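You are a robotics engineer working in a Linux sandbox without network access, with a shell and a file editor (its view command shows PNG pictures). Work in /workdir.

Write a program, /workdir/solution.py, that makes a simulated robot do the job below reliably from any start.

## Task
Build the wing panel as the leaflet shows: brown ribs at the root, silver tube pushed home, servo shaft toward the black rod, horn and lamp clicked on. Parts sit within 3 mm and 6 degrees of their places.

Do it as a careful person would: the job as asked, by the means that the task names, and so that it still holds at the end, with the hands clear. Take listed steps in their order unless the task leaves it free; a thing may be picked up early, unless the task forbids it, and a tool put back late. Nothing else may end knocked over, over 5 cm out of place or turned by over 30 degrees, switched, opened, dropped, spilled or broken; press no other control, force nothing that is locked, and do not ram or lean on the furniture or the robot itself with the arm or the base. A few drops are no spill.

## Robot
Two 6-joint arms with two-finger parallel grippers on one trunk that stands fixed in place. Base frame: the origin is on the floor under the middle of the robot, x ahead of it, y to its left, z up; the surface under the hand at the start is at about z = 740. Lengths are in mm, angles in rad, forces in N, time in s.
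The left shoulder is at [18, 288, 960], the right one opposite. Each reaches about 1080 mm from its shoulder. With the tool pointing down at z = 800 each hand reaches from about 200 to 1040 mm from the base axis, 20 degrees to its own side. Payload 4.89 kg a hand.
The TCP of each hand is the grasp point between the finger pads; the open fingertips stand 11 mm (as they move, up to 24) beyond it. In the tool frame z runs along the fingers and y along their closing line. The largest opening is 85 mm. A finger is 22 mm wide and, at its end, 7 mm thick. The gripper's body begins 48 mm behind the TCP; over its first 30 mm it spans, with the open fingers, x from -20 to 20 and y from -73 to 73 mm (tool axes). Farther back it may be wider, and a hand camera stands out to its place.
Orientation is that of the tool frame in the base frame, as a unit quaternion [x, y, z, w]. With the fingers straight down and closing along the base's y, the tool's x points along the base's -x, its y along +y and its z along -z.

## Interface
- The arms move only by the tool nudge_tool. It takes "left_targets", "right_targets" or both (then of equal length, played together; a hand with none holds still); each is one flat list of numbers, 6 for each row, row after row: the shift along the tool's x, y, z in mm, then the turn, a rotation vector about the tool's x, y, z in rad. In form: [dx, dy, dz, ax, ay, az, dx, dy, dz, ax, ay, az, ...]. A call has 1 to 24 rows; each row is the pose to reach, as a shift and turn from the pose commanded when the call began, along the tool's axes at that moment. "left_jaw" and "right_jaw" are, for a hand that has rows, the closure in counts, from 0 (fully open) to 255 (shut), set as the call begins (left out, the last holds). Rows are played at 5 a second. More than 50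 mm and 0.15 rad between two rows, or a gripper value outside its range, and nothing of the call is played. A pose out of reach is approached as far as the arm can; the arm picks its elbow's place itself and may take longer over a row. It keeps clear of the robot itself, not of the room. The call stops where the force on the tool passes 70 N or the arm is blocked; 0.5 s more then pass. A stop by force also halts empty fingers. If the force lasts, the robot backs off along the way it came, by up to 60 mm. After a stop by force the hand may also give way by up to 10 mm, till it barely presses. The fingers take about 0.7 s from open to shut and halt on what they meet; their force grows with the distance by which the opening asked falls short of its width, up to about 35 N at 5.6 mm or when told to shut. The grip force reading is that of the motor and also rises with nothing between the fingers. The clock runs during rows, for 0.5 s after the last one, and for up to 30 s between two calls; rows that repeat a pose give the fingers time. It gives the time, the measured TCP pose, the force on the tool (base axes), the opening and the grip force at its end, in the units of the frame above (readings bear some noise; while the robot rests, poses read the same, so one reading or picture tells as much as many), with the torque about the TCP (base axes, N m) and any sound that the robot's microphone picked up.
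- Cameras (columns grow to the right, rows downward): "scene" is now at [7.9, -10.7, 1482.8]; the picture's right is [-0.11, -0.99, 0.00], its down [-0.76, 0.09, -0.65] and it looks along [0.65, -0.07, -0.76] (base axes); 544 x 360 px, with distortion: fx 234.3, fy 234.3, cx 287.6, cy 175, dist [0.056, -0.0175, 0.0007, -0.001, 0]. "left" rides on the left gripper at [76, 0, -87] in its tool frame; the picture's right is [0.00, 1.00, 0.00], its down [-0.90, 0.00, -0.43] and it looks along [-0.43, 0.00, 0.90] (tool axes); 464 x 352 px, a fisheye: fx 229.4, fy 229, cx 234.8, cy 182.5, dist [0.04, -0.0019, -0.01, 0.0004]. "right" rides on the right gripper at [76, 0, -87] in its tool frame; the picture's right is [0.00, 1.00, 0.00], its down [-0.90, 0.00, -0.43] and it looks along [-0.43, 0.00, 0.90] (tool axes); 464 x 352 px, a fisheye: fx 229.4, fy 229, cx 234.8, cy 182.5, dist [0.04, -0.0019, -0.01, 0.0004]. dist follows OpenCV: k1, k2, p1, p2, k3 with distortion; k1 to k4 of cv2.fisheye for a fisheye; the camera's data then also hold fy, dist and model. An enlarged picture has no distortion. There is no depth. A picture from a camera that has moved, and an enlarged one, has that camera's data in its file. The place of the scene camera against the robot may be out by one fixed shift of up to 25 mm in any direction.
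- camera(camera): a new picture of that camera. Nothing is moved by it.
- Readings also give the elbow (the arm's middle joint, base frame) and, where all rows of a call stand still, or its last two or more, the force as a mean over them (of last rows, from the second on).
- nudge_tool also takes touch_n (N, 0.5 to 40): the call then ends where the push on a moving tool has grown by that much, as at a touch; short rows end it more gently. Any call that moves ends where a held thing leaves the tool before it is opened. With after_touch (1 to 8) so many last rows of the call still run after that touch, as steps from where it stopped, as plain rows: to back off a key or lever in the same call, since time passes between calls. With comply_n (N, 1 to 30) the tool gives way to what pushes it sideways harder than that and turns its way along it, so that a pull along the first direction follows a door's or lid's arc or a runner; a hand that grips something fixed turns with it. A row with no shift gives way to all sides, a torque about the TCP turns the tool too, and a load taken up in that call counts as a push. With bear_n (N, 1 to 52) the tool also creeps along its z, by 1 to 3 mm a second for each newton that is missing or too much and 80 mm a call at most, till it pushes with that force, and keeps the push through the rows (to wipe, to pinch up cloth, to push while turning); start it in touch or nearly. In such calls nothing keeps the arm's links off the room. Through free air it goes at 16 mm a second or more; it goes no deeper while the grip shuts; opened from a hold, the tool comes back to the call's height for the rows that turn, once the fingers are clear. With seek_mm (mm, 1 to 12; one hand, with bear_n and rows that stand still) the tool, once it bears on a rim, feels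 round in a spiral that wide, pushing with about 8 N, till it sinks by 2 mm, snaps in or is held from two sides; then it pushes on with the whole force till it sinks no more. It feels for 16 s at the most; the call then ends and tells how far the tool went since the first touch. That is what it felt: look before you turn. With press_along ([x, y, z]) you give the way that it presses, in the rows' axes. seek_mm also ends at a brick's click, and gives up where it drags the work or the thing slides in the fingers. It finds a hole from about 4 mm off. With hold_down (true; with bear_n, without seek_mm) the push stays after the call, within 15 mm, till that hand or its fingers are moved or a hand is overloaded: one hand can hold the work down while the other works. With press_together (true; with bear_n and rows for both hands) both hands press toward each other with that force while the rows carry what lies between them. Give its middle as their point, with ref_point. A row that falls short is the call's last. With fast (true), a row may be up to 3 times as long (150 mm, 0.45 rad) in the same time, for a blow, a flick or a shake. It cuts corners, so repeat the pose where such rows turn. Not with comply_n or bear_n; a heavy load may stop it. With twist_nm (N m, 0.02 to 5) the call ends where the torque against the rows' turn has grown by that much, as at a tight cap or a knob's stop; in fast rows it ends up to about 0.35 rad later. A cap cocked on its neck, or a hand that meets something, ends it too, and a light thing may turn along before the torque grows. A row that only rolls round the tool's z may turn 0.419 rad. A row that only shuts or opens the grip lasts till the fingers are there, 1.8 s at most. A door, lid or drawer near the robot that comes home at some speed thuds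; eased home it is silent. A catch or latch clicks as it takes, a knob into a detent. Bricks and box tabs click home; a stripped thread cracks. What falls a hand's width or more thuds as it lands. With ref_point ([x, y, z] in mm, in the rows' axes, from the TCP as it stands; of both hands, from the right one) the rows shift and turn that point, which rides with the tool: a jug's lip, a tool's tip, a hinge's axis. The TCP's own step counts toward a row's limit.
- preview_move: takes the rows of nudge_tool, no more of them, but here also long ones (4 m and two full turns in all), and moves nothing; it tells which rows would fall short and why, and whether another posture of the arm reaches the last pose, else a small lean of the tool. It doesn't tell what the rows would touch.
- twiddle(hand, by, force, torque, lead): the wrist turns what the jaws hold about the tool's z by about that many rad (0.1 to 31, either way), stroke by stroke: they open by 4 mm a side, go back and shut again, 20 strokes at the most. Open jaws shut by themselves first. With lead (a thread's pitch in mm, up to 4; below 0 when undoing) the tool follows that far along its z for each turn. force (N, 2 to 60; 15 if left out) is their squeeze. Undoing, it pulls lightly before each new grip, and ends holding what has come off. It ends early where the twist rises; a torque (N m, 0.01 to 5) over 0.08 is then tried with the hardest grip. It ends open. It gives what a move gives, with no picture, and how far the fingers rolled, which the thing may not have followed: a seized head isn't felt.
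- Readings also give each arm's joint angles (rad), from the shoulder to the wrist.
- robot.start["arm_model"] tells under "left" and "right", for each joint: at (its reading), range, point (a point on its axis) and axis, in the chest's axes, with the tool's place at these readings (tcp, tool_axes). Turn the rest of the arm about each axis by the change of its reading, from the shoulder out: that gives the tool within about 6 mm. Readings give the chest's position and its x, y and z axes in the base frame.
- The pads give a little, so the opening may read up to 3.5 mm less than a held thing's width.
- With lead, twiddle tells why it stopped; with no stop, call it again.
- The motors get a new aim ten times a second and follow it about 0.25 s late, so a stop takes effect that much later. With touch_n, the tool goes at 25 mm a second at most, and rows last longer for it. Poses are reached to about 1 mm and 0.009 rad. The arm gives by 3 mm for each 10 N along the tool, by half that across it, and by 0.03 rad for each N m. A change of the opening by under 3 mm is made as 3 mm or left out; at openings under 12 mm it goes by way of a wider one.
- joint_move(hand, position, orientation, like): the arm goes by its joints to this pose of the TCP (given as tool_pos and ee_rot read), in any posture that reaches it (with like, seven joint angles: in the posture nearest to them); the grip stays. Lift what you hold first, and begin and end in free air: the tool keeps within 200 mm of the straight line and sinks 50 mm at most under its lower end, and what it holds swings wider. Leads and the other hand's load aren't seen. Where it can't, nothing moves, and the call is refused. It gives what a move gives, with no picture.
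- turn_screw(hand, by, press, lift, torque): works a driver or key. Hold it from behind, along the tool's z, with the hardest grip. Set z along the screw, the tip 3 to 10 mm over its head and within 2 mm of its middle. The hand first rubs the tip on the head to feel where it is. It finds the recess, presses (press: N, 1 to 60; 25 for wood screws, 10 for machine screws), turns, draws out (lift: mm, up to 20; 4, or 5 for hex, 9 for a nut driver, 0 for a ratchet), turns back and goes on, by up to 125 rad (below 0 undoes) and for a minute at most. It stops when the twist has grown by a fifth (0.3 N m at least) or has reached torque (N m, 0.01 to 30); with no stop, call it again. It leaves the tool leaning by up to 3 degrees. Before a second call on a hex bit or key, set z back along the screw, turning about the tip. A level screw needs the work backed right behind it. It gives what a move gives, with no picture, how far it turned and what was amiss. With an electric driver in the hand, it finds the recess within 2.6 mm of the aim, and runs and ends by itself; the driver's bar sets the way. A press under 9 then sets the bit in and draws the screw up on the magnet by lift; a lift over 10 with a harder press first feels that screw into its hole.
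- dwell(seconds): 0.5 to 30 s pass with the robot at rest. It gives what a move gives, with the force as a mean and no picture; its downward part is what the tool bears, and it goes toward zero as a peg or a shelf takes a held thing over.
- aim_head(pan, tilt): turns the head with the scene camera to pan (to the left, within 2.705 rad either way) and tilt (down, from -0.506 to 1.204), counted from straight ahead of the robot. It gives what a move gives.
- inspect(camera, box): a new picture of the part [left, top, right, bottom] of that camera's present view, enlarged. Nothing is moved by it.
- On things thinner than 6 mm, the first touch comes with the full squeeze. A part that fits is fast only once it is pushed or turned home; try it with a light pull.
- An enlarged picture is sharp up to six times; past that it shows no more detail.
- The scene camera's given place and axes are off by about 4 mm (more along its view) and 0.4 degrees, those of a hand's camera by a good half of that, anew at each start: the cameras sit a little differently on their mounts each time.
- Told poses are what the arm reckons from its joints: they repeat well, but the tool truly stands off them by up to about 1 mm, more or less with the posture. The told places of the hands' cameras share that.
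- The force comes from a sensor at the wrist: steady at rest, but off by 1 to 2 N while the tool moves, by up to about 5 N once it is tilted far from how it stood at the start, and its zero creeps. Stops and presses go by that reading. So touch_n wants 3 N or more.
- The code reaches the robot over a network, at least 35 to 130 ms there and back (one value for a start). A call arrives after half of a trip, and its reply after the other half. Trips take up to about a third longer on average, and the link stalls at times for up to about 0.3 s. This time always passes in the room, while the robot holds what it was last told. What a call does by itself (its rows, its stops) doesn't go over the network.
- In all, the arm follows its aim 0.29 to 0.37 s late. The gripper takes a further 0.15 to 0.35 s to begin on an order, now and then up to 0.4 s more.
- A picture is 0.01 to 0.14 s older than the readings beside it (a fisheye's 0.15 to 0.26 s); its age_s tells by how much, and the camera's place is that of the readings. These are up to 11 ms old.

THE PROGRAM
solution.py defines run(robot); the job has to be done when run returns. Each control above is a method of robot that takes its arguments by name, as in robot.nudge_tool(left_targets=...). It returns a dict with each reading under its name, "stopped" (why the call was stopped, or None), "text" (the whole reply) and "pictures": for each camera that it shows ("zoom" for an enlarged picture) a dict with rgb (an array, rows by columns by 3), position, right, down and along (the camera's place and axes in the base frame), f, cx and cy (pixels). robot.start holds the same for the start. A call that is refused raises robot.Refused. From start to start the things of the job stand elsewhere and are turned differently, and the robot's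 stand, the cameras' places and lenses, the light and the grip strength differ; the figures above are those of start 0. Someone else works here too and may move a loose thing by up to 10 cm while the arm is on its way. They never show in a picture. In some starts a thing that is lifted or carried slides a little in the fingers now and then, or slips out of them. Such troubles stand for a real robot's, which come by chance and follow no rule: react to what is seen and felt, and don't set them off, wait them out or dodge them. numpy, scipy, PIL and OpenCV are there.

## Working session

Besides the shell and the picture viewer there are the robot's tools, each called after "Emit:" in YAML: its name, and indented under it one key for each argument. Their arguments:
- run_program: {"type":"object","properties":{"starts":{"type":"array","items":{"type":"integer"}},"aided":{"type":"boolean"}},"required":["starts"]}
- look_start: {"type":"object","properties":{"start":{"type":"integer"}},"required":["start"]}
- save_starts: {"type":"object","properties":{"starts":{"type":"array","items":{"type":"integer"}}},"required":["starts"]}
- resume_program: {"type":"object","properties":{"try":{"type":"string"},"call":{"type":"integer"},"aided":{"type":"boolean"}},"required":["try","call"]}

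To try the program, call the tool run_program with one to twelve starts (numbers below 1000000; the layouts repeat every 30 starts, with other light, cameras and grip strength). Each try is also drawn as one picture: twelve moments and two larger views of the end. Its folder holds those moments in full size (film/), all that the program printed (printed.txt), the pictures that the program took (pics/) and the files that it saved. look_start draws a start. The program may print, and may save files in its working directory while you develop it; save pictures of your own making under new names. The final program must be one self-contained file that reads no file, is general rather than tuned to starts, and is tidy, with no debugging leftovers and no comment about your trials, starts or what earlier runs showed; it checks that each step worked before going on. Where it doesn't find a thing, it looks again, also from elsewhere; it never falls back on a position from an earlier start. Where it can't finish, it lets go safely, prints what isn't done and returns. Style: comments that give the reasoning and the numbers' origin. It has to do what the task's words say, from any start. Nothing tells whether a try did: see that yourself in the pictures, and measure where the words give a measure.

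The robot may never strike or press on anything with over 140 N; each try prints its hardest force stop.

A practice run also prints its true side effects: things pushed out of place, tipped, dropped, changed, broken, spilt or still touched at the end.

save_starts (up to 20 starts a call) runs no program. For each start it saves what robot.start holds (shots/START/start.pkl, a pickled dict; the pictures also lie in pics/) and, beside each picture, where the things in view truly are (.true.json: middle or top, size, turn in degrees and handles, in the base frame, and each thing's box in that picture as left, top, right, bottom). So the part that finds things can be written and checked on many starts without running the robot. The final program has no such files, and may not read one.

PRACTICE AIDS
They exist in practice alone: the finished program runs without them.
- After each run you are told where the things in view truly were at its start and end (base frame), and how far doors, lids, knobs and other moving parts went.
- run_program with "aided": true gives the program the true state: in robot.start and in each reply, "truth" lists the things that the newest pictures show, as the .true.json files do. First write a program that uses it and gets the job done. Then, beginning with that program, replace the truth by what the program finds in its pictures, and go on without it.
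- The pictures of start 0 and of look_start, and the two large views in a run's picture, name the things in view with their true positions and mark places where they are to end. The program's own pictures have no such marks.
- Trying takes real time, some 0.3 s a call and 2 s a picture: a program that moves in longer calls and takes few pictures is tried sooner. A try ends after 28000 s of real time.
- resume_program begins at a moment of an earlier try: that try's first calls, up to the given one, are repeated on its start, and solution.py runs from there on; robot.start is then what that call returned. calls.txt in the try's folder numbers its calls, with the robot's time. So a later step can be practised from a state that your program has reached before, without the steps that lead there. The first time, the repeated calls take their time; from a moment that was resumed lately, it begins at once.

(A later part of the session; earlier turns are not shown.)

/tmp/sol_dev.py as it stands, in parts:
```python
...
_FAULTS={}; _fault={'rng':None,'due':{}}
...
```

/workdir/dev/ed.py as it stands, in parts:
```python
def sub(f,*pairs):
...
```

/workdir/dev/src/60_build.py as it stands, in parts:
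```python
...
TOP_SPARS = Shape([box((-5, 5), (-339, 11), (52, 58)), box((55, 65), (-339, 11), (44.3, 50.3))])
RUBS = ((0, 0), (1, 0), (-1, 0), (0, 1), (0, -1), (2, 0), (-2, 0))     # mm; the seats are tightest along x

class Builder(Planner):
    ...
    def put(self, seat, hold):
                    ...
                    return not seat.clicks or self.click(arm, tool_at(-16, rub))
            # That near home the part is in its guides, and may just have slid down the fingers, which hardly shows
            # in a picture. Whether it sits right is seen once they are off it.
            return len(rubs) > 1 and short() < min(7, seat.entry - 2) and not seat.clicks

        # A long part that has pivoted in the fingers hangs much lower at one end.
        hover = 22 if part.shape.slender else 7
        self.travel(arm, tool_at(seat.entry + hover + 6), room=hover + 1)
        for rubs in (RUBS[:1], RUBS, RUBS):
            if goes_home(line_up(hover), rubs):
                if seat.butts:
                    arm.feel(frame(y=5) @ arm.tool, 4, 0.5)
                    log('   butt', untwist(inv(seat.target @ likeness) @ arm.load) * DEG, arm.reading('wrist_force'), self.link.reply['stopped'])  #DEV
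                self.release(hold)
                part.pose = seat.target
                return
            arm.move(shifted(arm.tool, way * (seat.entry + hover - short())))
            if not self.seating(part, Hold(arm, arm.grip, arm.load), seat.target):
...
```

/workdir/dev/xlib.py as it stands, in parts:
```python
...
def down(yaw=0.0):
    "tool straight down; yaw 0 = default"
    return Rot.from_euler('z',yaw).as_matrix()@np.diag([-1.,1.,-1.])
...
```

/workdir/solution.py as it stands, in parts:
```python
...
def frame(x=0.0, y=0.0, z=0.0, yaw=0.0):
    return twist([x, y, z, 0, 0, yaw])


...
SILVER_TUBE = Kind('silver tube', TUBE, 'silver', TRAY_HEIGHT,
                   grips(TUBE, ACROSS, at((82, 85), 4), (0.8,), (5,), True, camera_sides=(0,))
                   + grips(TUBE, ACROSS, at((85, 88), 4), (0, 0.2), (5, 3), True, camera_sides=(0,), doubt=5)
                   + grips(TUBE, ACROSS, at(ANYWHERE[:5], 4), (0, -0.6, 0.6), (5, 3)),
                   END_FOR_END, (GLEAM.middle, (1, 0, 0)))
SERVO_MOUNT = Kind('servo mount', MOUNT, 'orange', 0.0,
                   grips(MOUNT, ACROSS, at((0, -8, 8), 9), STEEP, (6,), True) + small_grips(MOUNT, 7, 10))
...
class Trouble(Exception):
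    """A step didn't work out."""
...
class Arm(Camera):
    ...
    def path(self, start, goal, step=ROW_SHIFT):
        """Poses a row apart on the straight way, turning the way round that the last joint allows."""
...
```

```bash
cd /workdir && cat dev/ed.py | head -30; cat dev/hooks.py | head -80; cat dev/build.sh; grep -n "call 4[4-6]" runs/056_start32/log.txt | head; ls runs/056_start32 | head -20
```

```text
def sub(f,*pairs):
    p='/workdir/dev/src/'+f; s=open(p).read()
    for a,b in zip(pairs[::2],pairs[1::2]):
        if isinstance(a,tuple):
            i=s.index(a[0]); j=s.index(a[1],i) if a[1] else len(s); s=s[:i]+b+s[j:]
        else:
            assert a in s,(f,a); s=s.replace(a,b)
    open(p,'w').write(s)


# ---- development only
import pickle as _pk, io as _io, base64 as _b64, zlib as _zl
np.set_printoptions(precision=2,suppress=True,linewidth=170,legacy='1.25')
def _pack(r):
    r=dict(r); r['pictures']={k:{**v,'rgb':None} for k,v in r.get('pictures',{}).items()}
    r.pop('arm_model',None); r['text']=r.get('text','')[:2500]; return r
class _Enough(Exception): pass
_LIMIT=[10**9]
class _Rec:
    def __init__(s,robot):
        s._r=robot; s.start=robot.start; s.Refused=robot.Refused; s._f=open('rec.pkl','wb'); s.n=0
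        _pk.dump(('start',{},_pack(robot.start)),s._f)
    def __getattr__(s,name):
        def f(**k):
            s.n+=1
            if s.n>_LIMIT[0]:
                _LIMIT[0]=10**9; raise _Enough()
            r=getattr(s._r,name)(**k)
            _pk.dump((name,k,_pack(r)),s._f); s._f.flush(); return r
        return f
def _names():
    return {k:v for k,v in globals().items() if isinstance(v,(Shape,Kind)) or (isinstance(v,type) and v.__module__==Shape.__module__)}
def snapshot(builder):
    robot=builder.link.robot
    if getattr(robot,'replay',False) is True: return
    builder.link.reply=_pack(builder.link.reply)
    for c in (builder.head,*builder.arms): c.data={**c.data,'rgb':None}
    o=builder.overview; builder.overview=(cv2.imencode('.jpg',cv2.resize(o.rgb,None,fx=.25,fy=.25,interpolation=cv2.INTER_AREA))[1],o.focal/4,o.centre/4,o.pose,o.mat)
    with open(f'state_{robot.n+_OFFSET[0]}.pkl','wb') as f: _pickler(f,robot).dump(builder)
    builder.overview=o
def restore(data,robot):
    names={**_names(),'robot':robot}
    class U(_pk.Unpickler):
        def persistent_load(s,k): return gripper(*k) if isinstance(k,tuple) else names[k]
    b=U(_io.BytesIO(data)).load()
    if isinstance(getattr(b,'overview',None),tuple): b.overview=Picture(cv2.imdecode(b.overview[0],1),*b.overview[1:4],b.overview[4]); b.overview.mat=MAT
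    return b
_run=run; _OFFSET=[0]; _STATE=None
def run(robot):
    robot=robot if getattr(robot,'replay',False) is True else _Rec(robot)
    if _STATE:
        builder=restore(_zl.decompress(_b64.b64decode(_STATE)),robot)
        builder.link.reply={**builder.link.reply,**robot.start}
        for a in builder.arms: a.aim=a.aim if norm((a.aim-a.told)[:3,3])<3 else a.told
        fresh=leaflet_steps()
        for old,new in zip(builder.seats,fresh): new.part=old.part
        builder.seats=fresh
        Builder.prepare=lambda self:None
        Builder.__new__=lambda cls,*a:builder
        Builder.__init__=lambda self,*a:None
    _run(robot)
DEG=np.array([1,1,1,57.3,57.3,57.3]); _shown=[0]; SHOW=[None]
_cases=[]
def _pickler(f,robot=None):
    ids={id(v):k for k,v in _names().items()}; ids[id(robot)]='robot'
    class P(_pk.Pickler):
        def persistent_id(s,o): return ids.get(id(o)) or getattr(o,'_key',None) if isinstance(o,Shape) else ids.get(id(o)) if o is not None else None
    return P(f)
_gripper=gripper
def gripper(*a):
    g=_gripper(*a); g._key=a; return g
_picture=Camera.picture
def _numbered(self,*a):
    p=_picture(self,*a); p.call=self.link.robot.n; p.mat=self.mat
    if max(p.rgb.shape)>700 and not SHOW[0] and getattr(self.link.robot,'replay',False) is not True: cv2.imwrite(f'pano_{p.call}.jpg',p.rgb[:,:,::-1],[1,97,cv2.IMWRITE_JPEG_SAMPLING_FACTOR,0x111111])
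    return p
Camera.picture=_numbered
def show(tag,pictures,items,*extra):
    _shown[0]+=1
    if SHOW[0]: return SHOW[0](_shown[0],tag,pictures,items)
    if not _cases: _cases.append(open('cases.pkl','wb'))
    f=_io.BytesIO(); _pickler(f).dump((tag,[(p.call,p.focal,p.centre,p.pose,p.mat,p.blockers) for p in pictures],items,extra))
    _pk.dump(f.getvalue(),_cases[0]); _cases[0].flush()
_print=print; _log=[]
def log(*a,**k):
    # the long log goes to a file, so that the reply of a run stays short
    if _log==[]: _log.append(open('log.txt','w'))
    _print(*a,**k,file=_log[0],flush=True)
#!/bin/bash
# [FAULTS="{...}"] build.sh [final | state-file]
cd /workdir
if [ "$1" = final ]; then cat dev/src/[0-9]*.py | grep -v '#DEV$' > solution.py; else cat dev/src/[0-9]*.py dev/hooks.py > solution.py
  if [ -n "$FAULTS" ]; then echo "_FAULTS.update($FAULTS)" >> solution.py; fi
  if [ -n "$1" ]; then python -c "
import sys,zlib,base64,re
f=sys.argv[1]; print('_STATE=%r; _OFFSET[0]=%s'%(base64.b64encode(zlib.compress(open(f,'rb').read())).decode(),re.findall(r'state_(\d+)',f)[0]))" $1 >> solution.py; fi
fi
python -c "import ast;ast.parse(open('/workdir/solution.py').read())"
320:== silver tube call 447 t 579.8
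325:   grasp left [88.  0.  4.] dir [ 0.  0. -1.] w 8.0 lean 0.0 roll -0.03 cost 5.3 call 454
331:   held [ 0.94  0.3   0.77 -0.    0.37 -0.07] 0.65 jig [668.45 116.32 739.73] call 466
calls.txt
cases.pkl
film
film.png
log.txt
pano_42.jpg
pics
printed.txt
rec.pkl
solution.py
state_102.pkl
state_126.pkl
state_150.pkl
state_174.pkl
state_198.pkl
state_222.pkl
state_246.pkl
state_307.pkl
state_342.pkl
state_377.pkl
```

```bash
cd /workdir && python - <<'E'
import sys; sys.path.insert(0,'dev')
from ed import sub
sub('60_build.py',
"RUBS = ((0, 0), (1, 0), (-1, 0), (0, 1), (0, -1), (2, 0), (-2, 0))     # mm; the seats are tightest along x",
"RUBS = np.array([(0, 0), (1, 0), (-1, 0), (0, 1), (0, -1), (2, 0), (-2, 0)])    # mm; the seats are tightest along x",
"""        for rubs in (RUBS[:1], RUBS, RUBS):
""",
"""        rounds = [RUBS[:1], RUBS, RUBS]
        if is_tube:
            # With the tool upright only the head sees the tube's end, and it can't tell how far off that is. Its
            # view falls by about 45 degrees, so the aim is moved along that view: as far in x as down.
            rounds += [RUBS - 2, RUBS + 2]
        for rubs in rounds:
""")
E
dev/build.sh runs/056_start32/state_447.pkl && cat >> solution.py <<'E'
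_put=Builder.put
def _put2(self,seat,hold):
    if seat.kind is SILVER_TUBE and not _FAULTS.get('done'):
        _FAULTS['done']=1; hold.arm.jig=hold.arm.jig@frame(3,0,-3.5)
    _put(self,seat,hold)
Builder.put=_put2
_fit=Builder.fit
def _fit2(self,seat):
    if seat.kind is SERVO_MOUNT: raise Trouble('enough')
    _fit(self,seat)
Builder.fit=_fit2
E
grep -n "_FAULTS" solution.py | head -4; sed -n 445,449p runs/056_start32/calls.txt | cut -c1-150
```

```text
1513:            if 'rack' in _FAULTS and picture is self.overview: rack = None  #DEV
2563:    if not ('only' in _FAULTS and str(a[0]).startswith('Not done')): _print(*a,**k)
2565:_FAULTS={}; _fault={'rng':None,'due':{}}
2569:    if _fault['rng'] is None: _fault['rng']=np.random.default_rng([_FAULTS.get('seed',0),int(abs(self.left.jig[1,3])*7)])
445 575.6 s nudge_tool
446 579.8 s nudge_tool
447 579.9 s inspect
448 581.3 s joint_move
449 584.5 s nudge_tool
```

Emit:
resume_program:
  try: "056_start32"
  call: 447

```text
start 32: the program crashed; ended at 581 s after 2 calls; force stops 0; side effects: none; picture: runs/058_start32/film.png
truly, at the start (base frame, mm): spruce spar middle [494.0, -50.0, 757.0], turned -90.0 degrees; spruce spar middle [528.0, -50.0, 757.0], turned -90.0 degrees; spruce spar middle [562.0, -50.0, 757.0], turned -90.0 degrees; plywood rib middle [743.0, -448.0, 759.0], turned -84.0 degrees; plywood rib middle [733.0, -359.0, 759.0], turned -84.0 degrees; plywood rib middle [750.0, -508.0, 759.0], turned -84.0 degrees; balsa rib middle [730.0, -329.0, 759.0], turned -84.0 degrees; balsa rib middle [740.0, -418.0, 759.0], turned -84.0 degrees; balsa rib middle [747.0, -478.0, 759.0], turned -84.0 degrees; balsa rib middle [737.0, -389.0, 759.0], turned -84.0 degrees;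 white wing tip middle [549.0, -458.0, 757.0], turned -144.0 degrees; carbon rod middle [679.0, 343.0, 757.0], turned 0.0 degrees; aluminium joiner tube middle [679.0, 307.0, 758.0], turned 0.0 degrees; trailing edge strip middle [680.0, 386.0, 756.0], turned 0.0 degrees; servo mount middle [794.0, 193.0, 747.0], turned -23.0 degrees; aileron servo middle [657.0, 233.0, 757.0], turned 7.0 degrees
truly, at the end (base frame, mm): spruce spar middle [729.0, -48.0, 787.0], turned -90.0 degrees; spruce spar middle [669.0, -49.0, 795.0], turned -90.0 degrees; spruce spar middle [668.0, -48.0, 773.0], turned -90.0 degrees; plywood rib middle [694.0, 70.0, 784.0], turned -90.0 degrees; plywood rib middle [694.0, 115.0, 784.0], turned -90.0 degrees; plywood rib middle [694.0, 25.0, 784.0], turned -90.0 degrees; balsa rib middle [694.0, -20.0, 784.0], turned -90.0 degrees; balsa rib middle [694.0, -135.0, 784.0], turned -90.0 degrees; balsa rib middle [694.0, -175.0, 784.0], turned -90.0 degrees; balsa rib middle [694.0, -65.0, 784.0], turned -90.0 degrees; white wing tip middle [694.0, -222.0, 787.0], turned -90.0 degrees; carbon rod middle [623.0, -47.0, 788.0], turned -90.0 degrees; aluminium joiner tube middle [679.0, 307.0, 758.0], turned 0.0 degrees; trailing edge strip middle [791.0, -42.0, 772.0], turned -90.0 degrees; servo mount middle [794.0, 193.0, 747.0], turned -23.0 degrees; aileron servo middle [657.0, 233.0, 757.0], turned 7.0 degrees
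Not done: silver tube, servo mount, servo, lamp, horn.
OFF: []
Traceback (most recent call last):
  File "solution.py", line 2533, in run
    _run(robot)
    ~~~~^^^^^^^
  File "solution.py", line 2476, in run
    builder.build()
    ~~~~~~~~~~~~~^^
  File "solution.py", line 2454, in build
    self.fit(seat)
    ~~~~~~~~^^^^^^
  File "solution.py", line 2629, in _fit2
    _fit(self,seat)
    ~~~~^^^^^^^^^^^
  File "solution.py", line 2610, in _bounded
    try: _fit(self,seat)
         ~~~~^^^^^^^^^^^
  File "solution.py", line 2610, in _bounded
    try: _fit(self,seat)
         ~~~~^^^^^^^^^^^
  File "solution.py", line 2610, in _bounded
    try: _fit(self,seat)
         ~~~~^^^^^^^^^^^
RecursionError: maximum recursion depth exceeded
```

```bash
cd /workdir && dev/build.sh runs/056_start32/state_447.pkl && cat >> solution.py <<'E'
_putX=Builder.put
def _put2(self,seat,hold):
    if seat.kind is SILVER_TUBE and not _FAULTS.get('done'):
        _FAULTS['done']=1; hold.arm.jig=hold.arm.jig@frame(3,0,-3.5)
    _putX(self,seat,hold)
Builder.put=_put2
_fitX=Builder.fit
def _fit2(self,seat):
    if seat.kind is SERVO_MOUNT: raise Trouble('enough')
    _fitX(self,seat)
Builder.fit=_fit2
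E
grep -n "_putX\|_fitX\|_put2\|_fit2" solution.py | wc -l
```

```text
8
```

Emit:
resume_program:
  try: "056_start32"
  call: 447

```text
start 32: the program ran to its end; ended at 1184 s after 409 calls; force stops 0; side effects: none; picture: runs/059_start32/film.png
truly, at the start (base frame, mm): spruce spar middle [494.0, -50.0, 757.0], turned -90.0 degrees; spruce spar middle [528.0, -50.0, 757.0], turned -90.0 degrees; spruce spar middle [562.0, -50.0, 757.0], turned -90.0 degrees; plywood rib middle [743.0, -448.0, 759.0], turned -84.0 degrees; plywood rib middle [733.0, -359.0, 759.0], turned -84.0 degrees; plywood rib middle [750.0, -508.0, 759.0], turned -84.0 degrees; balsa rib middle [730.0, -329.0, 759.0], turned -84.0 degrees; balsa rib middle [740.0, -418.0, 759.0], turned -84.0 degrees; balsa rib middle [747.0, -478.0, 759.0], turned -84.0 degrees; balsa rib middle [737.0, -389.0, 759.0], turned -84.0 degrees; white wing tip middle [549.0, -458.0, 757.0], turned -144.0 degrees; carbon rod middle [679.0, 343.0, 757.0], turned 0.0 degrees; aluminium joiner tube middle [679.0, 307.0, 758.0], turned 0.0 degrees; trailing edge strip middle [680.0, 386.0, 756.0], turned 0.0 degrees; servo mount middle [794.0, 193.0, 747.0], turned -23.0 degrees; aileron servo middle [657.0, 233.0, 757.0], turned 7.0 degrees
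truly, at the end (base frame, mm): spruce spar middle [728.0, -49.0, 787.0], turned -90.0 degrees; spruce spar middle [668.0, -48.0, 795.0], turned -90.0 degrees; spruce spar middle [668.0, -48.0, 773.0], turned -90.0 degrees; plywood rib middle [693.0, 70.0, 784.0], turned -90.0 degrees; plywood rib middle [694.0, 115.0, 784.0], turned -90.0 degrees; plywood rib middle [693.0, 25.0, 784.0], turned -90.0 degrees; balsa rib middle [693.0, -20.0, 784.0], turned -90.0 degrees; balsa rib middle [693.0, -135.0, 784.0], turned -90.0 degrees; balsa rib middle [693.0, -175.0, 784.0], turned -90.0 degrees; balsa rib middle [693.0, -65.0, 784.0], turned -90.0 degrees; white wing tip middle [693.0, -222.0, 787.0], turned -90.0 degrees; carbon rod middle [623.0, -48.0, 788.0], turned -90.0 degrees; aluminium joiner tube middle [921.0, 304.0, 744.0], turned 90.0 degrees; trailing edge strip middle [791.0, -42.0, 772.0], turned -90.0 degrees; servo mount middle [794.0, 193.0, 747.0], turned -23.0 degrees; aileron servo middle [657.0, 233.0, 757.0], turned 7.0 degrees
silver tube: the silver tube does not go home
silver tube: the silver tube does not go home
FAILED silver tube 
black rod: it may have moved
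enough
Not done: silver tube, servo mount, servo, lamp, horn.
OFF: []
```

```bash
cd /workdir && grep -v "near\|lengthwise" runs/059_start32/log.txt | cut -c1-170 | head -130; sed -n 2560,2630p solution.py | grep -n "bounded" 
```

```text
== silver tube call 0 t 579.9
     ways [0.73, 0.73]
   sight [-2.5  -0.5  -0.    0.   -0.   -0.13] 0.73
   grasp left [88.  0.  4.] dir [ 0.  0. -1.] w 8.0 lean 0.0 roll -0.03 cost 5.3 call 7
   closed 7.7 miss [-0.24 -0.16 -0.41 -0.21 -0.   -0.12] force [0.5, 0.2, 0.2]
   held [ 0.24  0.15  0.73  0.    0.33 -0.11] 0.68 jig [671.45 116.33 736.23] call 19
   held [-0.7   0.31  0.3  -0.    0.09 -0.14] 0.69 jig [671.45 116.33 736.23] call 23
   feel [0. 1.] [132.45  -0.13   0.28   0.08   0.15  -0.04] [0.5, 1.6, -0.8] stopped in row 5 (left hand): the force on the tool changed by as much as was asked; the comm
   held [ 0.5  -0.54 -0.07  0.   -0.09  0.15] 0.7 jig [671.45 116.33 736.23] call 32
   held [-0.47  0.47  0.22 -0.    0.09 -0.16] 0.7 jig [671.45 116.33 736.23] call 36
   feel [0. 1.] [132.47   0.2    0.43   0.08   0.15  -0.05] [0.9, 1.9, -1.3] stopped in row 5 (left hand): the force on the tool changed by as much as was asked; the comm
   feel [1. 1.] [132.71  -0.87  -0.59   0.16   0.07  -0.05] [0.7, 0.3, -1.5] stopped in row 8 (left hand): the force on the tool changed by as much as was asked; the comm
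   feel [-1.  1.] [132.8    1.03  -0.89   0.16   0.07  -0.05] [0.8, 1.1, -0.9] stopped in row 8 (left hand): the force on the tool changed by as much as was asked; the co
   feel [0. 2.] [132.8    0.13  -1.79   0.16   0.07  -0.05] [1.0, 0.7, -1.3] stopped in row 8 (left hand): the force on the tool changed by as much as was asked; the comm
   feel [0. 0.] [132.61   0.13   0.41   0.16   0.07  -0.05] [0.9, 1.5, -1.1] stopped in row 8 (left hand): the force on the tool changed by as much as was asked; the comm
   feel [2. 1.] [132.61  -1.77  -0.89   0.16   0.07  -0.05] [1.1, 0.8, -1.4] stopped in row 8 (left hand): the force on the tool changed by as much as was asked; the comm
   feel [-2.  1.] [132.7    2.63  -1.09   0.16   0.07  -0.05] [1.4, 0.7, -0.5] stopped in row 9 (left hand): the force on the tool changed by as much as was asked; the co
   held [ 0.26 -0.07  0.27 -0.    0.11  0.04] 0.7 jig [671.45 116.33 736.23] call 57
   held [-0.03 -0.19 -0.06  0.   -0.05  0.04] 0.7 jig [671.45 116.33 736.23] call 61
   feel [0. 0.] [132.57  -0.56   0.29   0.08   0.05   0.03] [0.6, 2.3, -1.0] stopped in row 4 (left hand): the force on the tool changed by as much as was asked; the comm
   feel [1. 0.] [132.74  -1.43   0.42   0.16   0.13   0.03] [0.5, 1.8, -1.0] stopped in row 8 (left hand): the force on the tool changed by as much as was asked; the comm
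   feel [-1.  0.] [132.71   0.44   0.84   0.08   0.22   0.03] [0.8, 1.4, -1.3] stopped in row 9 (left hand): the force on the tool changed by as much as was asked; the co
   feel [0. 1.] [132.84  -0.63  -1.38   0.16   0.13   0.03] [-0.2, 0.8, -1.2] stopped in row 8 (left hand): the force on the tool changed by as much as was asked; the com
   feel [ 0. -1.] [132.71   0.34   0.74   0.08   0.22   0.03] [1.4, 0.9, -0.6] stopped in row 8 (left hand): the force on the tool changed by as much as was asked; the co
   feel [2. 0.] [132.64  -1.73  -0.28   0.16   0.13   0.03] [0.8, 1.4, -0.7] stopped in row 9 (left hand): the force on the tool changed by as much as was asked; the comm
   feel [-2.  0.] [132.61   1.74   0.04   0.08   0.22   0.03] [1.1, 1.3, -0.9] stopped in row 8 (left hand): the force on the tool changed by as much as was asked; the co
   held [ 0.1   0.29  0.63 -0.    0.28 -0.05] 0.71 jig [671.45 116.33 736.23] call 82
   held [-0.03  0.13  0.31 -0.    0.13  0.  ] 0.71 jig [671.45 116.33 736.23] call 86
   feel [-2. -2.] [133.11   1.63   1.1   -0.     0.06  -0.01] [0.8, 1.6, -1.5] stopped in row 7 (left hand): the force on the tool changed by as much as was asked; the co
   feel [-1. -2.] [132.81   0.63   1.3   -0.     0.06  -0.01] [0.4, 0.2, -1.1] stopped in row 8 (left hand): the force on the tool changed by as much as was asked; the co
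   feel [-3. -2.] [132.9    3.13   1.    -0.     0.06  -0.01] [0.6, 1.5, -1.4] stopped in row 8 (left hand): the force on the tool changed by as much as was asked; the co
   feel [-2. -1.] [132.9    1.93   0.    -0.     0.06  -0.01] [-0.2, 0.6, -1.1] stopped in row 8 (left hand): the force on the tool changed by as much as was asked; the c
   feel [-2. -3.] [132.41   2.03   3.    -0.     0.06  -0.01] [-0.1, 1.0, -0.9] stopped in row 8 (left hand): the force on the tool changed by as much as was asked; the c
   feel [ 0. -2.] [132.61  -0.47   1.9   -0.     0.06  -0.01] [0.5, 1.1, -0.7] stopped in row 8 (left hand): the force on the tool changed by as much as was asked; the co
   feel [-4. -2.] [132.71   3.93   2.    -0.     0.06  -0.01] [1.3, 1.4, -0.7] stopped in row 8 (left hand): the force on the tool changed by as much as was asked; the co
   held [ 0.23 -0.08  0.04  0.   -0.01  0.  ] 0.7 jig [671.45 116.33 736.23] call 108
   held [-0.19 -0.22 -0.16 -0.   -0.08  0.07] 0.69 jig [671.45 116.33 736.23] call 112
   feel [2. 2.] [132.93  -2.13  -2.32  -0.    -0.03   0.22] [0.8, 1.2, -1.5] stopped in row 6 (left hand): the force on the tool changed by as much as was asked; the comm
   feel [3. 2.] [132.93  -2.88  -2.32  -0.    -0.03   0.06] [0.5, 0.8, -1.0] stopped in row 8 (left hand): the force on the tool changed by as much as was asked; the comm
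   feel [1. 2.] [133.03  -1.08  -2.52  -0.    -0.03   0.06] [0.1, 0.9, -0.3] stopped in row 8 (left hand): the force on the tool changed by as much as was asked; the comm
   feel [2. 3.] [133.13  -2.48  -3.62  -0.    -0.03   0.06] [1.0, 0.3, -0.3] stopped in row 8 (left hand): the force on the tool changed by as much as was asked; the comm
   feel [2. 1.] [133.04  -2.38  -1.52  -0.    -0.03   0.06] [0.4, 0.8, -1.4] stopped in row 8 (left hand): the force on the tool changed by as much as was asked; the comm
   feel [4. 2.] [132.93  -4.28  -2.62  -0.    -0.03   0.06] [0.3, 0.6, -0.8] stopped in row 8 (left hand): the force on the tool changed by as much as was asked; the comm
   feel [0. 2.] [132.86  -0.54  -2.45   0.08  -0.11   0.06] [0.7, 1.1, -1.6] stopped in row 8 (left hand): the force on the tool changed by as much as was asked; the comm
silver tube: the silver tube does not go home
   lay down [250.   190.     3.19   0.     0.    90.01] call 131
   spots [(0.2, array([243., 187.])), (2.0, array([ 256., -102.])), (3.1, array([  62., -168.])), (3.4, array([114., -92.])), (3.8, array([-36., -68.])), (4.4, array([ 26
     fits [(1, 1.15, 0.66), (5, 1.15, 0.66), (15, 1.15, 0.66), (9, 1.14, 0.66)] cover 0.71 odd 0.0
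   discover [243. 187.  15.] 0.66 (array([250.82, 191.28,   4.14]), array([-0.,  1.,  0.]), array([ 0., -0.,  1.])) call 156
     ways [0.69, 0.69]
   sight [ 1.    0.36  0.03 -0.   -0.02 -0.15] 0.69
   grasp left [85.  0.  4.] dir [ 0.  0. -1.] w 8.0 lean 0.0 roll 1.45 cost 7.3 call 163
   closed 7.7 miss [ 0.13 -0.2  -1.95  0.08  0.07 -0.02] force [1.3, 0.0, -0.4]
   held [-2.46  0.38  2.85  0.    1.41 -0.14] 0.62 jig [671.45 116.33 736.23] call 176
   held [ 0.5   0.15  1.89  0.   -0.81 -0.12] 0.7 jig [671.45 116.33 736.23] call 180
   held [-0.18 -0.15 -0.22  0.   -0.14  0.04] 0.7 jig [671.45 116.33 736.23] call 184
   feel [1. 0.] [132.91   0.14   0.06  -0.16  -0.13  -0.17] [0.8, 0.7, -1.7] stopped in row 5 (left hand): the force on the tool changed by as much as was asked; the comm
   held [-0.02  0.24  0.23 -0.    0.09 -0.08] 0.7 jig [671.45 116.33 736.23] call 193
   held [-0.41  0.02 -0.05 -0.   -0.05  0.03] 0.72 jig [671.45 116.33 736.23] call 197
   feel [1. 0.] [132.51   0.21   0.49  -0.16   0.07  -0.22] [0.5, 1.7, -0.8] stopped in row 4 (left hand): the force on the tool changed by as much as was asked; the comm
   feel [2. 0.] [132.52  -2.09   0.39  -0.16   0.07  -0.22] [1.0, 1.7, -1.0] stopped in row 8 (left hand): the force on the tool changed by as much as was asked; the comm
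   feel [0. 0.] [132.51   0.31   0.29  -0.16   0.07  -0.22] [0.2, 1.4, -0.6] stopped in row 8 (left hand): the force on the tool changed by as much as was asked; the comm
   feel [1. 1.] [132.41  -0.69  -0.71  -0.16   0.07  -0.22] [0.7, 1.4, -0.7] stopped in row 8 (left hand): the force on the tool changed by as much as was asked; the comm
   feel [ 1. -1.] [132.62  -0.29   1.29  -0.16   0.07  -0.22] [0.8, 1.3, -1.6] stopped in row 8 (left hand): the force on the tool changed by as much as was asked; the co
   feel [3. 0.] [132.42  -2.29   0.39  -0.16   0.07  -0.22] [-0.1, 0.6, -0.4] stopped in row 9 (left hand): the force on the tool changed by as much as was asked; the com
   feel [-1.  0.] [132.51   1.51   0.29  -0.16   0.07  -0.22] [-0.2, 1.5, -1.2] stopped in row 8 (left hand): the force on the tool changed by as much as was asked; the c
   held [ 0.54 -0.13 -0.11  0.   -0.07  0.01] 0.69 jig [671.45 116.33 736.23] call 218
   held [-0.05 -0.32  0.06  0.    0.01  0.14] 0.69 jig [671.45 116.33 736.23] call 222
   feel [1. 0.] [133.    -0.34  -0.13  -0.24  -0.24  -0.24] [0.5, 1.9, -2.0] stopped in row 5 (left hand): the force on the tool changed by as much as was asked; the comm
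   feel [2. 0.] [132.9   -1.65   0.44  -0.16   0.01  -0.08] [0.5, 1.2, -0.8] stopped in row 8 (left hand): the force on the tool changed by as much as was asked; the comm
   feel [0. 0.] [133.     0.15   0.34  -0.16   0.01  -0.08] [1.2, 1.3, -1.3] stopped in row 9 (left hand): the force on the tool changed by as much as was asked; the comm
   feel [1. 1.] [133.1   -0.85  -0.66  -0.16   0.01  -0.08] [0.0, 0.7, -1.1] stopped in row 8 (left hand): the force on the tool changed by as much as was asked; the comm
   feel [ 1. -1.] [133.1   -1.15   1.44  -0.16   0.01  -0.08] [0.2, 1.5, -1.4] stopped in row 8 (left hand): the force on the tool changed by as much as was asked; the co
   feel [3. 0.] [133.2   -3.15   0.64  -0.16   0.01  -0.08] [0.5, 0.9, -1.0] stopped in row 8 (left hand): the force on the tool changed by as much as was asked; the comm
   feel [-1.  0.] [132.9    1.45   0.24  -0.16   0.01  -0.08] [1.2, 1.3, -1.3] stopped in row 9 (left hand): the force on the tool changed by as much as was asked; the co
   held [-0.17  0.16  0.14  0.    0.06 -0.15] 0.71 jig [671.45 116.33 736.23] call 243
   held [-0.01 -0.23  0.1   0.    0.03  0.08] 0.7 jig [671.45 116.33 736.23] call 247
   feel [-2. -2.] [132.62   2.49   1.89  -0.15   0.1   -0.14] [1.5, 1.5, -0.7] stopped in row 7 (left hand): the force on the tool changed by as much as was asked; the co
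   feel [-1. -2.] [132.62   1.29   1.99  -0.15   0.1   -0.14] [1.6, 2.1, -1.4] stopped in row 8 (left hand): the force on the tool changed by as much as was asked; the co
   feel [-3. -2.] [132.72   3.59   1.59  -0.15   0.1   -0.14] [1.5, 1.5, -0.8] stopped in row 8 (left hand): the force on the tool changed by as much as was asked; the co
   feel [-2. -1.] [132.72   2.39   1.09  -0.15   0.1   -0.14] [0.4, 1.4, -0.6] stopped in row 8 (left hand): the force on the tool changed by as much as was asked; the co
   feel [-2. -3.] [132.12   2.39   3.09  -0.15   0.1   -0.14] [1.1, 1.4, -0.4] stopped in row 8 (left hand): the force on the tool changed by as much as was asked; the co
   feel [ 0. -2.] [132.62   0.19   2.19  -0.15   0.1   -0.14] [0.4, 1.2, -0.2] stopped in row 8 (left hand): the force on the tool changed by as much as was asked; the co
   feel [-4. -2.] [132.42   4.59   1.79  -0.15   0.1   -0.14] [1.1, 1.2, -0.3] stopped in row 8 (left hand): the force on the tool changed by as much as was asked; the co
   held [-0.    0.08  0.16  0.    0.06 -0.07] 0.71 jig [671.45 116.33 736.23] call 269
   held [ 0.05  0.33  0.11 -0.01  0.06 -0.1 ] 0.7 jig [671.45 116.33 736.23] call 273
   feel [3. 3.] [132.76  -2.64  -2.84  -0.16   0.22  -0.15] [0.7, 1.6, -1.5] stopped in row 6 (left hand): the force on the tool changed by as much as was asked; the comm
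   feel [4. 3.] [132.77  -3.09  -2.74  -0.16   0.22  -0.31] [0.7, 0.6, -0.9] stopped in row 8 (left hand): the force on the tool changed by as much as was asked; the comm
   feel [2. 3.] [132.96  -1.39  -3.24  -0.16   0.22  -0.31] [0.6, 1.6, -1.2] stopped in row 8 (left hand): the force on the tool changed by as much as was asked; the comm
   feel [3. 4.] [132.86  -2.39  -4.34  -0.16   0.22  -0.31] [1.0, 1.0, -0.3] stopped in row 8 (left hand): the force on the tool changed by as much as was asked; the comm
   feel [3. 2.] [132.77  -2.29  -2.34  -0.16   0.22  -0.31] [1.3, 0.8, -0.9] stopped in row 8 (left hand): the force on the tool changed by as much as was asked; the comm
   feel [5. 3.] [132.76  -4.29  -3.44  -0.16   0.22  -0.31] [1.1, 1.8, -0.7] stopped in row 8 (left hand): the force on the tool changed by as much as was asked; the comm
   feel [1. 3.] [132.89  -0.5   -4.26  -0.08   0.14  -0.15] [0.3, 1.4, -0.6] stopped in row 8 (left hand): the force on the tool changed by as much as was asked; the comm
silver tube: the silver tube does not go home
   lay down [250.   190.     2.85   0.     0.    90.01] call 292
   spots [(0.2, array([242., 186.])), (2.0, array([ 256., -104.])), (3.1, array([  62., -169.])), (3.4, array([114., -93.])), (3.8, array([-38., -70.])), (4.4, array([ 26
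     fits [(13, 1.15, 0.68), (1, 1.15, 0.68), (5, 1.15, 0.68), (11, 1.15, 0.68)] cover 0.69 odd 0.0
   discover [242. 186.  15.] 0.68 (array([250.62, 190.97,   4.16]), array([-0.,  1.,  0.]), array([ 0., -0.,  1.])) call 317
     ways [0.72, 0.72]
   sight [ 0.76  0.3   0.05  0.   -0.03 -0.13] 0.72
   grasp left [85.  0.  4.] dir [ 0.  0. -1.] w 8.0 lean 0.0 roll 1.45 cost 7.3 call 324
   closed 7.7 miss [-0.14  0.38 -1.68 -0.08  0.1  -0.18] force [0.9, -0.5, 0.3]
FAILED silver tube 
   lay down [250.   190.     0.     0.     0.    90.01] call 332
== review front top spar call 339
   placed [-0.54 -0.71  0.08 -0.01 -0.04  0.06] 0.74
== review rear top spar call 349
   placed [-1.26 -0.53  0.17 -0.02 -0.04  0.08] 0.7
== review trailing edge call 357
   placed [ 0.6   0.82  0.97  0.97 -0.01 -0.08] 0.75
== review black rod call 365
   placed [-2.83 -0.76 -0.    0.    0.   -0.08] 0.59
black rod: it may have moved
     ways [0.73, 0.73]
   sight [ 0.75 -0.04 -0.02  0.    0.01  0.11] 0.67
   grasp left [ 6.5 -0.   3. ] dir [ 0.  0. -1.] w 6.0 lean 0.0 roll -1.06 cost 0.1 call 384
   closed 5.5 miss [ 0.06 -0.33 -0.28 -0.    0.04 -0.01] force [1.1, -0.7, 0.3]
   held [ 0.92  0.58 -0.23  0.   -0.18 -0.08] 0.61 jig [668.   116.01 739.44] call 395
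   held [-0.65 -0.04 -0.01 -0.   -0.01 -0.05] 0.58 jig [668.18 115.83 739.35] call 398
   feel [-1.  0.] [-0.13  1.3  -2.6  -0.   -0.18 -0.06] [-1.1, -0.1, 1.9] None
   placed [ 0.03 -0.68 -0.04  0.   -0.08 -0.15] 0.61
== servo mount call 408 t 1182.7
enough
Not done: silver tube, servo mount, servo, lamp, horn.
OFF: []
47:def _bounded(self,seat):
57:Builder.fit=_bounded
```

```bash
cd /workdir && cat dev/cases.py; cat dev/dbg.py | head -60; cat dev/state.py
```

```text
"""cases.py folder first last [cols] [scale] [tags]: draws the fits that a run made between those calls"""
import sys; sys.path.insert(0,'/workdir/dev')
from rp import *
def cases(S,folder,first=0,last=1e9,tags=None):
    f=open(folder+'/cases.pkl','rb'); files=picfiles(folder)
    while True:
        try: tag,ps,items,extra=S.restore(pickle.load(f),None)
        except EOFError: return
        if not first<=ps[-1][0]<=last or (tags and tag not in tags) or (not tags and tag=='anchor'): continue
        pictures=[]
        for call,focal,centre,pose,mat,bl in ps:
            pano=f'{folder}/pano_{call}.jpg'; p=S.Picture(cv2.imread(pano if os.path.exists(pano) else files[call])[:,:,::-1].copy(),focal,centre,pose,mat); p.blockers=bl; p.call=call; p.mat=mat; pictures.append(p)
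        yield tag,pictures,items,extra
def name(S,sh): return next(k for k,v in vars(S).items() if v is sh)
if __name__=='__main__':
    S=devlib(); a=sys.argv; ims=[]; sc=float(a[5]) if len(a)>5 else 1
    for tag,pictures,items,extra in cases(S,a[1],int(a[2]),int(a[3]),a[6].split(',') if len(a)>6 else None):
        for p in pictures:
            im=None
            for (sh,T,bl),c in list(zip(items,((255,0,255),(0,255,255))))[::-1]: im=draw(S,p,sh,T,im,c,sc,bl)
            if max(p.rgb.shape)>700:
                sh,T,_=items[0]; c=p.pixels([sh.middle],T)[0]*sc; r=int((sh.radius+25)*p.scale(T[:3,3])*sc)
                im=cv2.resize(cv2.getRectSubPix(im,(2*r,2*r),tuple(map(float,c))),(int(464*sc),)*2,interpolation=cv2.INTER_CUBIC)
            cv2.putText(im,f'{p.call} {tag}',(3,14),0,.5,(0,0,255),1); ims.append(im)
    tile(ims,int(a[4]) if len(a)>4 else 4)
import json,sys,glob,cv2,numpy as np
np.set_printoptions(precision=2,suppress=True,linewidth=170)
def lib(upto=99):
    src=''.join(open(f).read() for f in sorted(glob.glob('/workdir/dev/src/[0-9]*.py')) if int(f.split('/')[-1][:2])<=upto)
    open('/tmp/sol_lib.py','w').write(src); sys.path.insert(0,'/tmp')
    import sol_lib; return sol_lib
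def loadpic(path):
    c=json.load(open(path+'.json')); c['rgb']=cv2.imread(path+'.png')[:,:,::-1].copy(); return c
def tile(ims,cols,out='/tmp/m.png'):
    h=max(i.shape[0] for i in ims); w=max(i.shape[1] for i in ims); rows=(len(ims)+cols-1)//cols
    M=np.zeros((rows*h,cols*w,3),np.uint8)
    for k,i in enumerate(ims): M[k//cols*h:k//cols*h+i.shape[0],k%cols*w:k%cols*w+i.shape[1]]=i
    cv2.imwrite(out,M)
def truth(s):
    out={}
    for cam in('scene','left','right'):
        t=json.load(open(f'/workdir/shots/{s}/pics/000_{cam}.true.json')); t=t if isinstance(t,list) else t['things']
        for x in t: out[(x['name'],tuple(x['centre']))]=x
    return list(out.values())
def told(S,d):
    T=np.eye(4); T[:3,:3]=S.Rotation.from_matrix(np.c_[d['right'],d['down'],d['along']]).as_matrix(); T[:3,3]=d['position']; return T
def pic(S,path):
    d=loadpic(path); m=S.mat_colour(d['rgb']); return S.Picture(d['rgb'],d['f'],(d['cx'],d['cy']),S.frame(z=-740)@told(S,d),S.MAT if m is None else m)
def draw(S,p,shape,T,im=None,col=(255,0,255),sc=1,blockers=()):
    if im is None: im=cv2.resize(p.rgb[:,:,::-1].copy(),None,fx=sc,fy=sc,interpolation=cv2.INTER_CUBIC)
    e=S.Edges(p,shape,T,blockers,5000)
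    if len(e):
        for u,v in p.pixels(e.points,T): cv2.circle(im,(int(((u+.5)*sc-.5)*8),int(((v+.5)*sc-.5)*8)),5,col,-1,cv2.LINE_AA,3)
    return im
import pickle
def records(folder):
    out=[]; f=open(folder+'/rec.pkl','rb')
    while True:
        try: out.append(pickle.load(f))
        except Exception: return out
_files={}
def picfiles(folder):
    if folder not in _files:
        R=records(folder); files=sorted((f for f in glob.glob(folder+'/pics/*.png') if f.split('/')[-1][0].isdigit() and not f.split('/')[-1].startswith('000_')),key=lambda f:int(f.split('/')[-1].split('_')[0]))
        ns=[n for n,(name,k,r) in enumerate(R) if n and r['pictures']]
        _files[folder]=dict(zip(ns[::-1],files[::-1])) if len(files)!=len(ns) else dict(zip(ns,files))
    return _files[folder]
def unpack(r,folder,n):
    def rgb(k):
        im=cv2.imread(picfiles(folder)[n] if n else f'{folder}/pics/000_{k}.png'); return None if im is None else im[:,:,::-1].copy()
    r=dict(r); r['pictures']={k:{**v,'rgb':rgb(k)} for k,v in r['pictures'].items()}; return r
class End(BaseException): pass
class Replay:
    replay=True
    class Refused(Exception): pass
    def __init__(s,folder,upto=None):
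        s.recs=records(folder); s.folder=folder; s.start=unpack(s.recs[0][2],folder,0); s.n=0; s.upto=upto
    def __getattr__(s,name):
        def f(**k):
            s.n+=1
            if s.n>=len(s.recs) or (s.upto and s.n>s.upto): raise End('end of record')
            if s.recs[s.n][0]!=name: raise End(f'diverged at {s.n}: {name} vs {s.recs[s.n][0]}')
            return unpack(s.recs[s.n][2],s.folder,s.n)
        return f
NAMES={'spruce spar':('SPAR',0),'plywood rib':('RIB',90),'balsa rib':('RIB',90),'white wing tip':('TIP',90),'carbon rod':('ROD',0),'aluminium joiner tube':('TUBE',0),'trailing edge strip':('STRIP',0),'servo mount':('MOUNT',90),'aileron servo':('SERVO',0)}
import sys,importlib.util,numpy as np,glob,re
sp=importlib.util.spec_from_file_location('solution','solution.py'); s=importlib.util.module_from_spec(sp); sys.modules['solution']=s; sp.loader.exec_module(s)
import builtins
class R: n=0; replay=True
def load(p):
    import pickle,io
    names={**s._names(),'robot':R()}
    class U(pickle.Unpickler):
        def persistent_load(self,k): return s.gripper(*k) if isinstance(k,tuple) else names[k]
        def find_class(self,m,n):
            return getattr(s,n) if hasattr(s,n) and not m.startswith(('numpy','scipy','builtins','collections','copyreg')) else super().find_class(m,n)
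    return U(open(p,'rb')).load()
if __name__=='__main__':
  for p in ['045_start5/state_519','045_start7/state_595','045_start8/state_841','044_start12/state_475','042_start2/state_410','042_start0/state_440','050_start22/state_452']:
    try: b=load(f'runs/{p}.pkl')
    except Exception as e: print(p,e); continue
    part=next(t for t in b.things if t.kind is s.SILVER_TUBE); target=s.frame(22,-40,40,np.pi/2); arm=b.left
    b.centre_tray(part)
    print(p,'jig',arm.jig[:3,3].round(),'tube',(s.untwist(part.pose)*s.DEG)[[0,1,2,5]].round())
    for g in s.SILVER_TUBE.fitting_grips[:2]:
        for L in s.END_FOR_END:
            tool=part.pose@L@g.tool
            h=s.Hold(arm,g,part.pose@L); rooms=[]
            for h.play in s.PLAYS: rooms.append(round(b.finger_room(part,h),1))
            po=arm.posture(tool)
            print('   pick',tool[:3,3].round(),'reach',arm.reaches(tool),arm.reaches(s.raised(tool,45)),round(po.spare),round(po.roll,2),round(po.bend,2),s.carry(arm.jig,po.forearm).round(),'room',rooms)
        print('   seat',[round(h.cost,1) for h in b.holds(part,target,[g],[arm])])
```

```bash
cd /workdir && python dev/cases.py runs/059_start32 15 24 3 1.2 confirm 2>&1 | tail -3
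```

```text
(no output)
```

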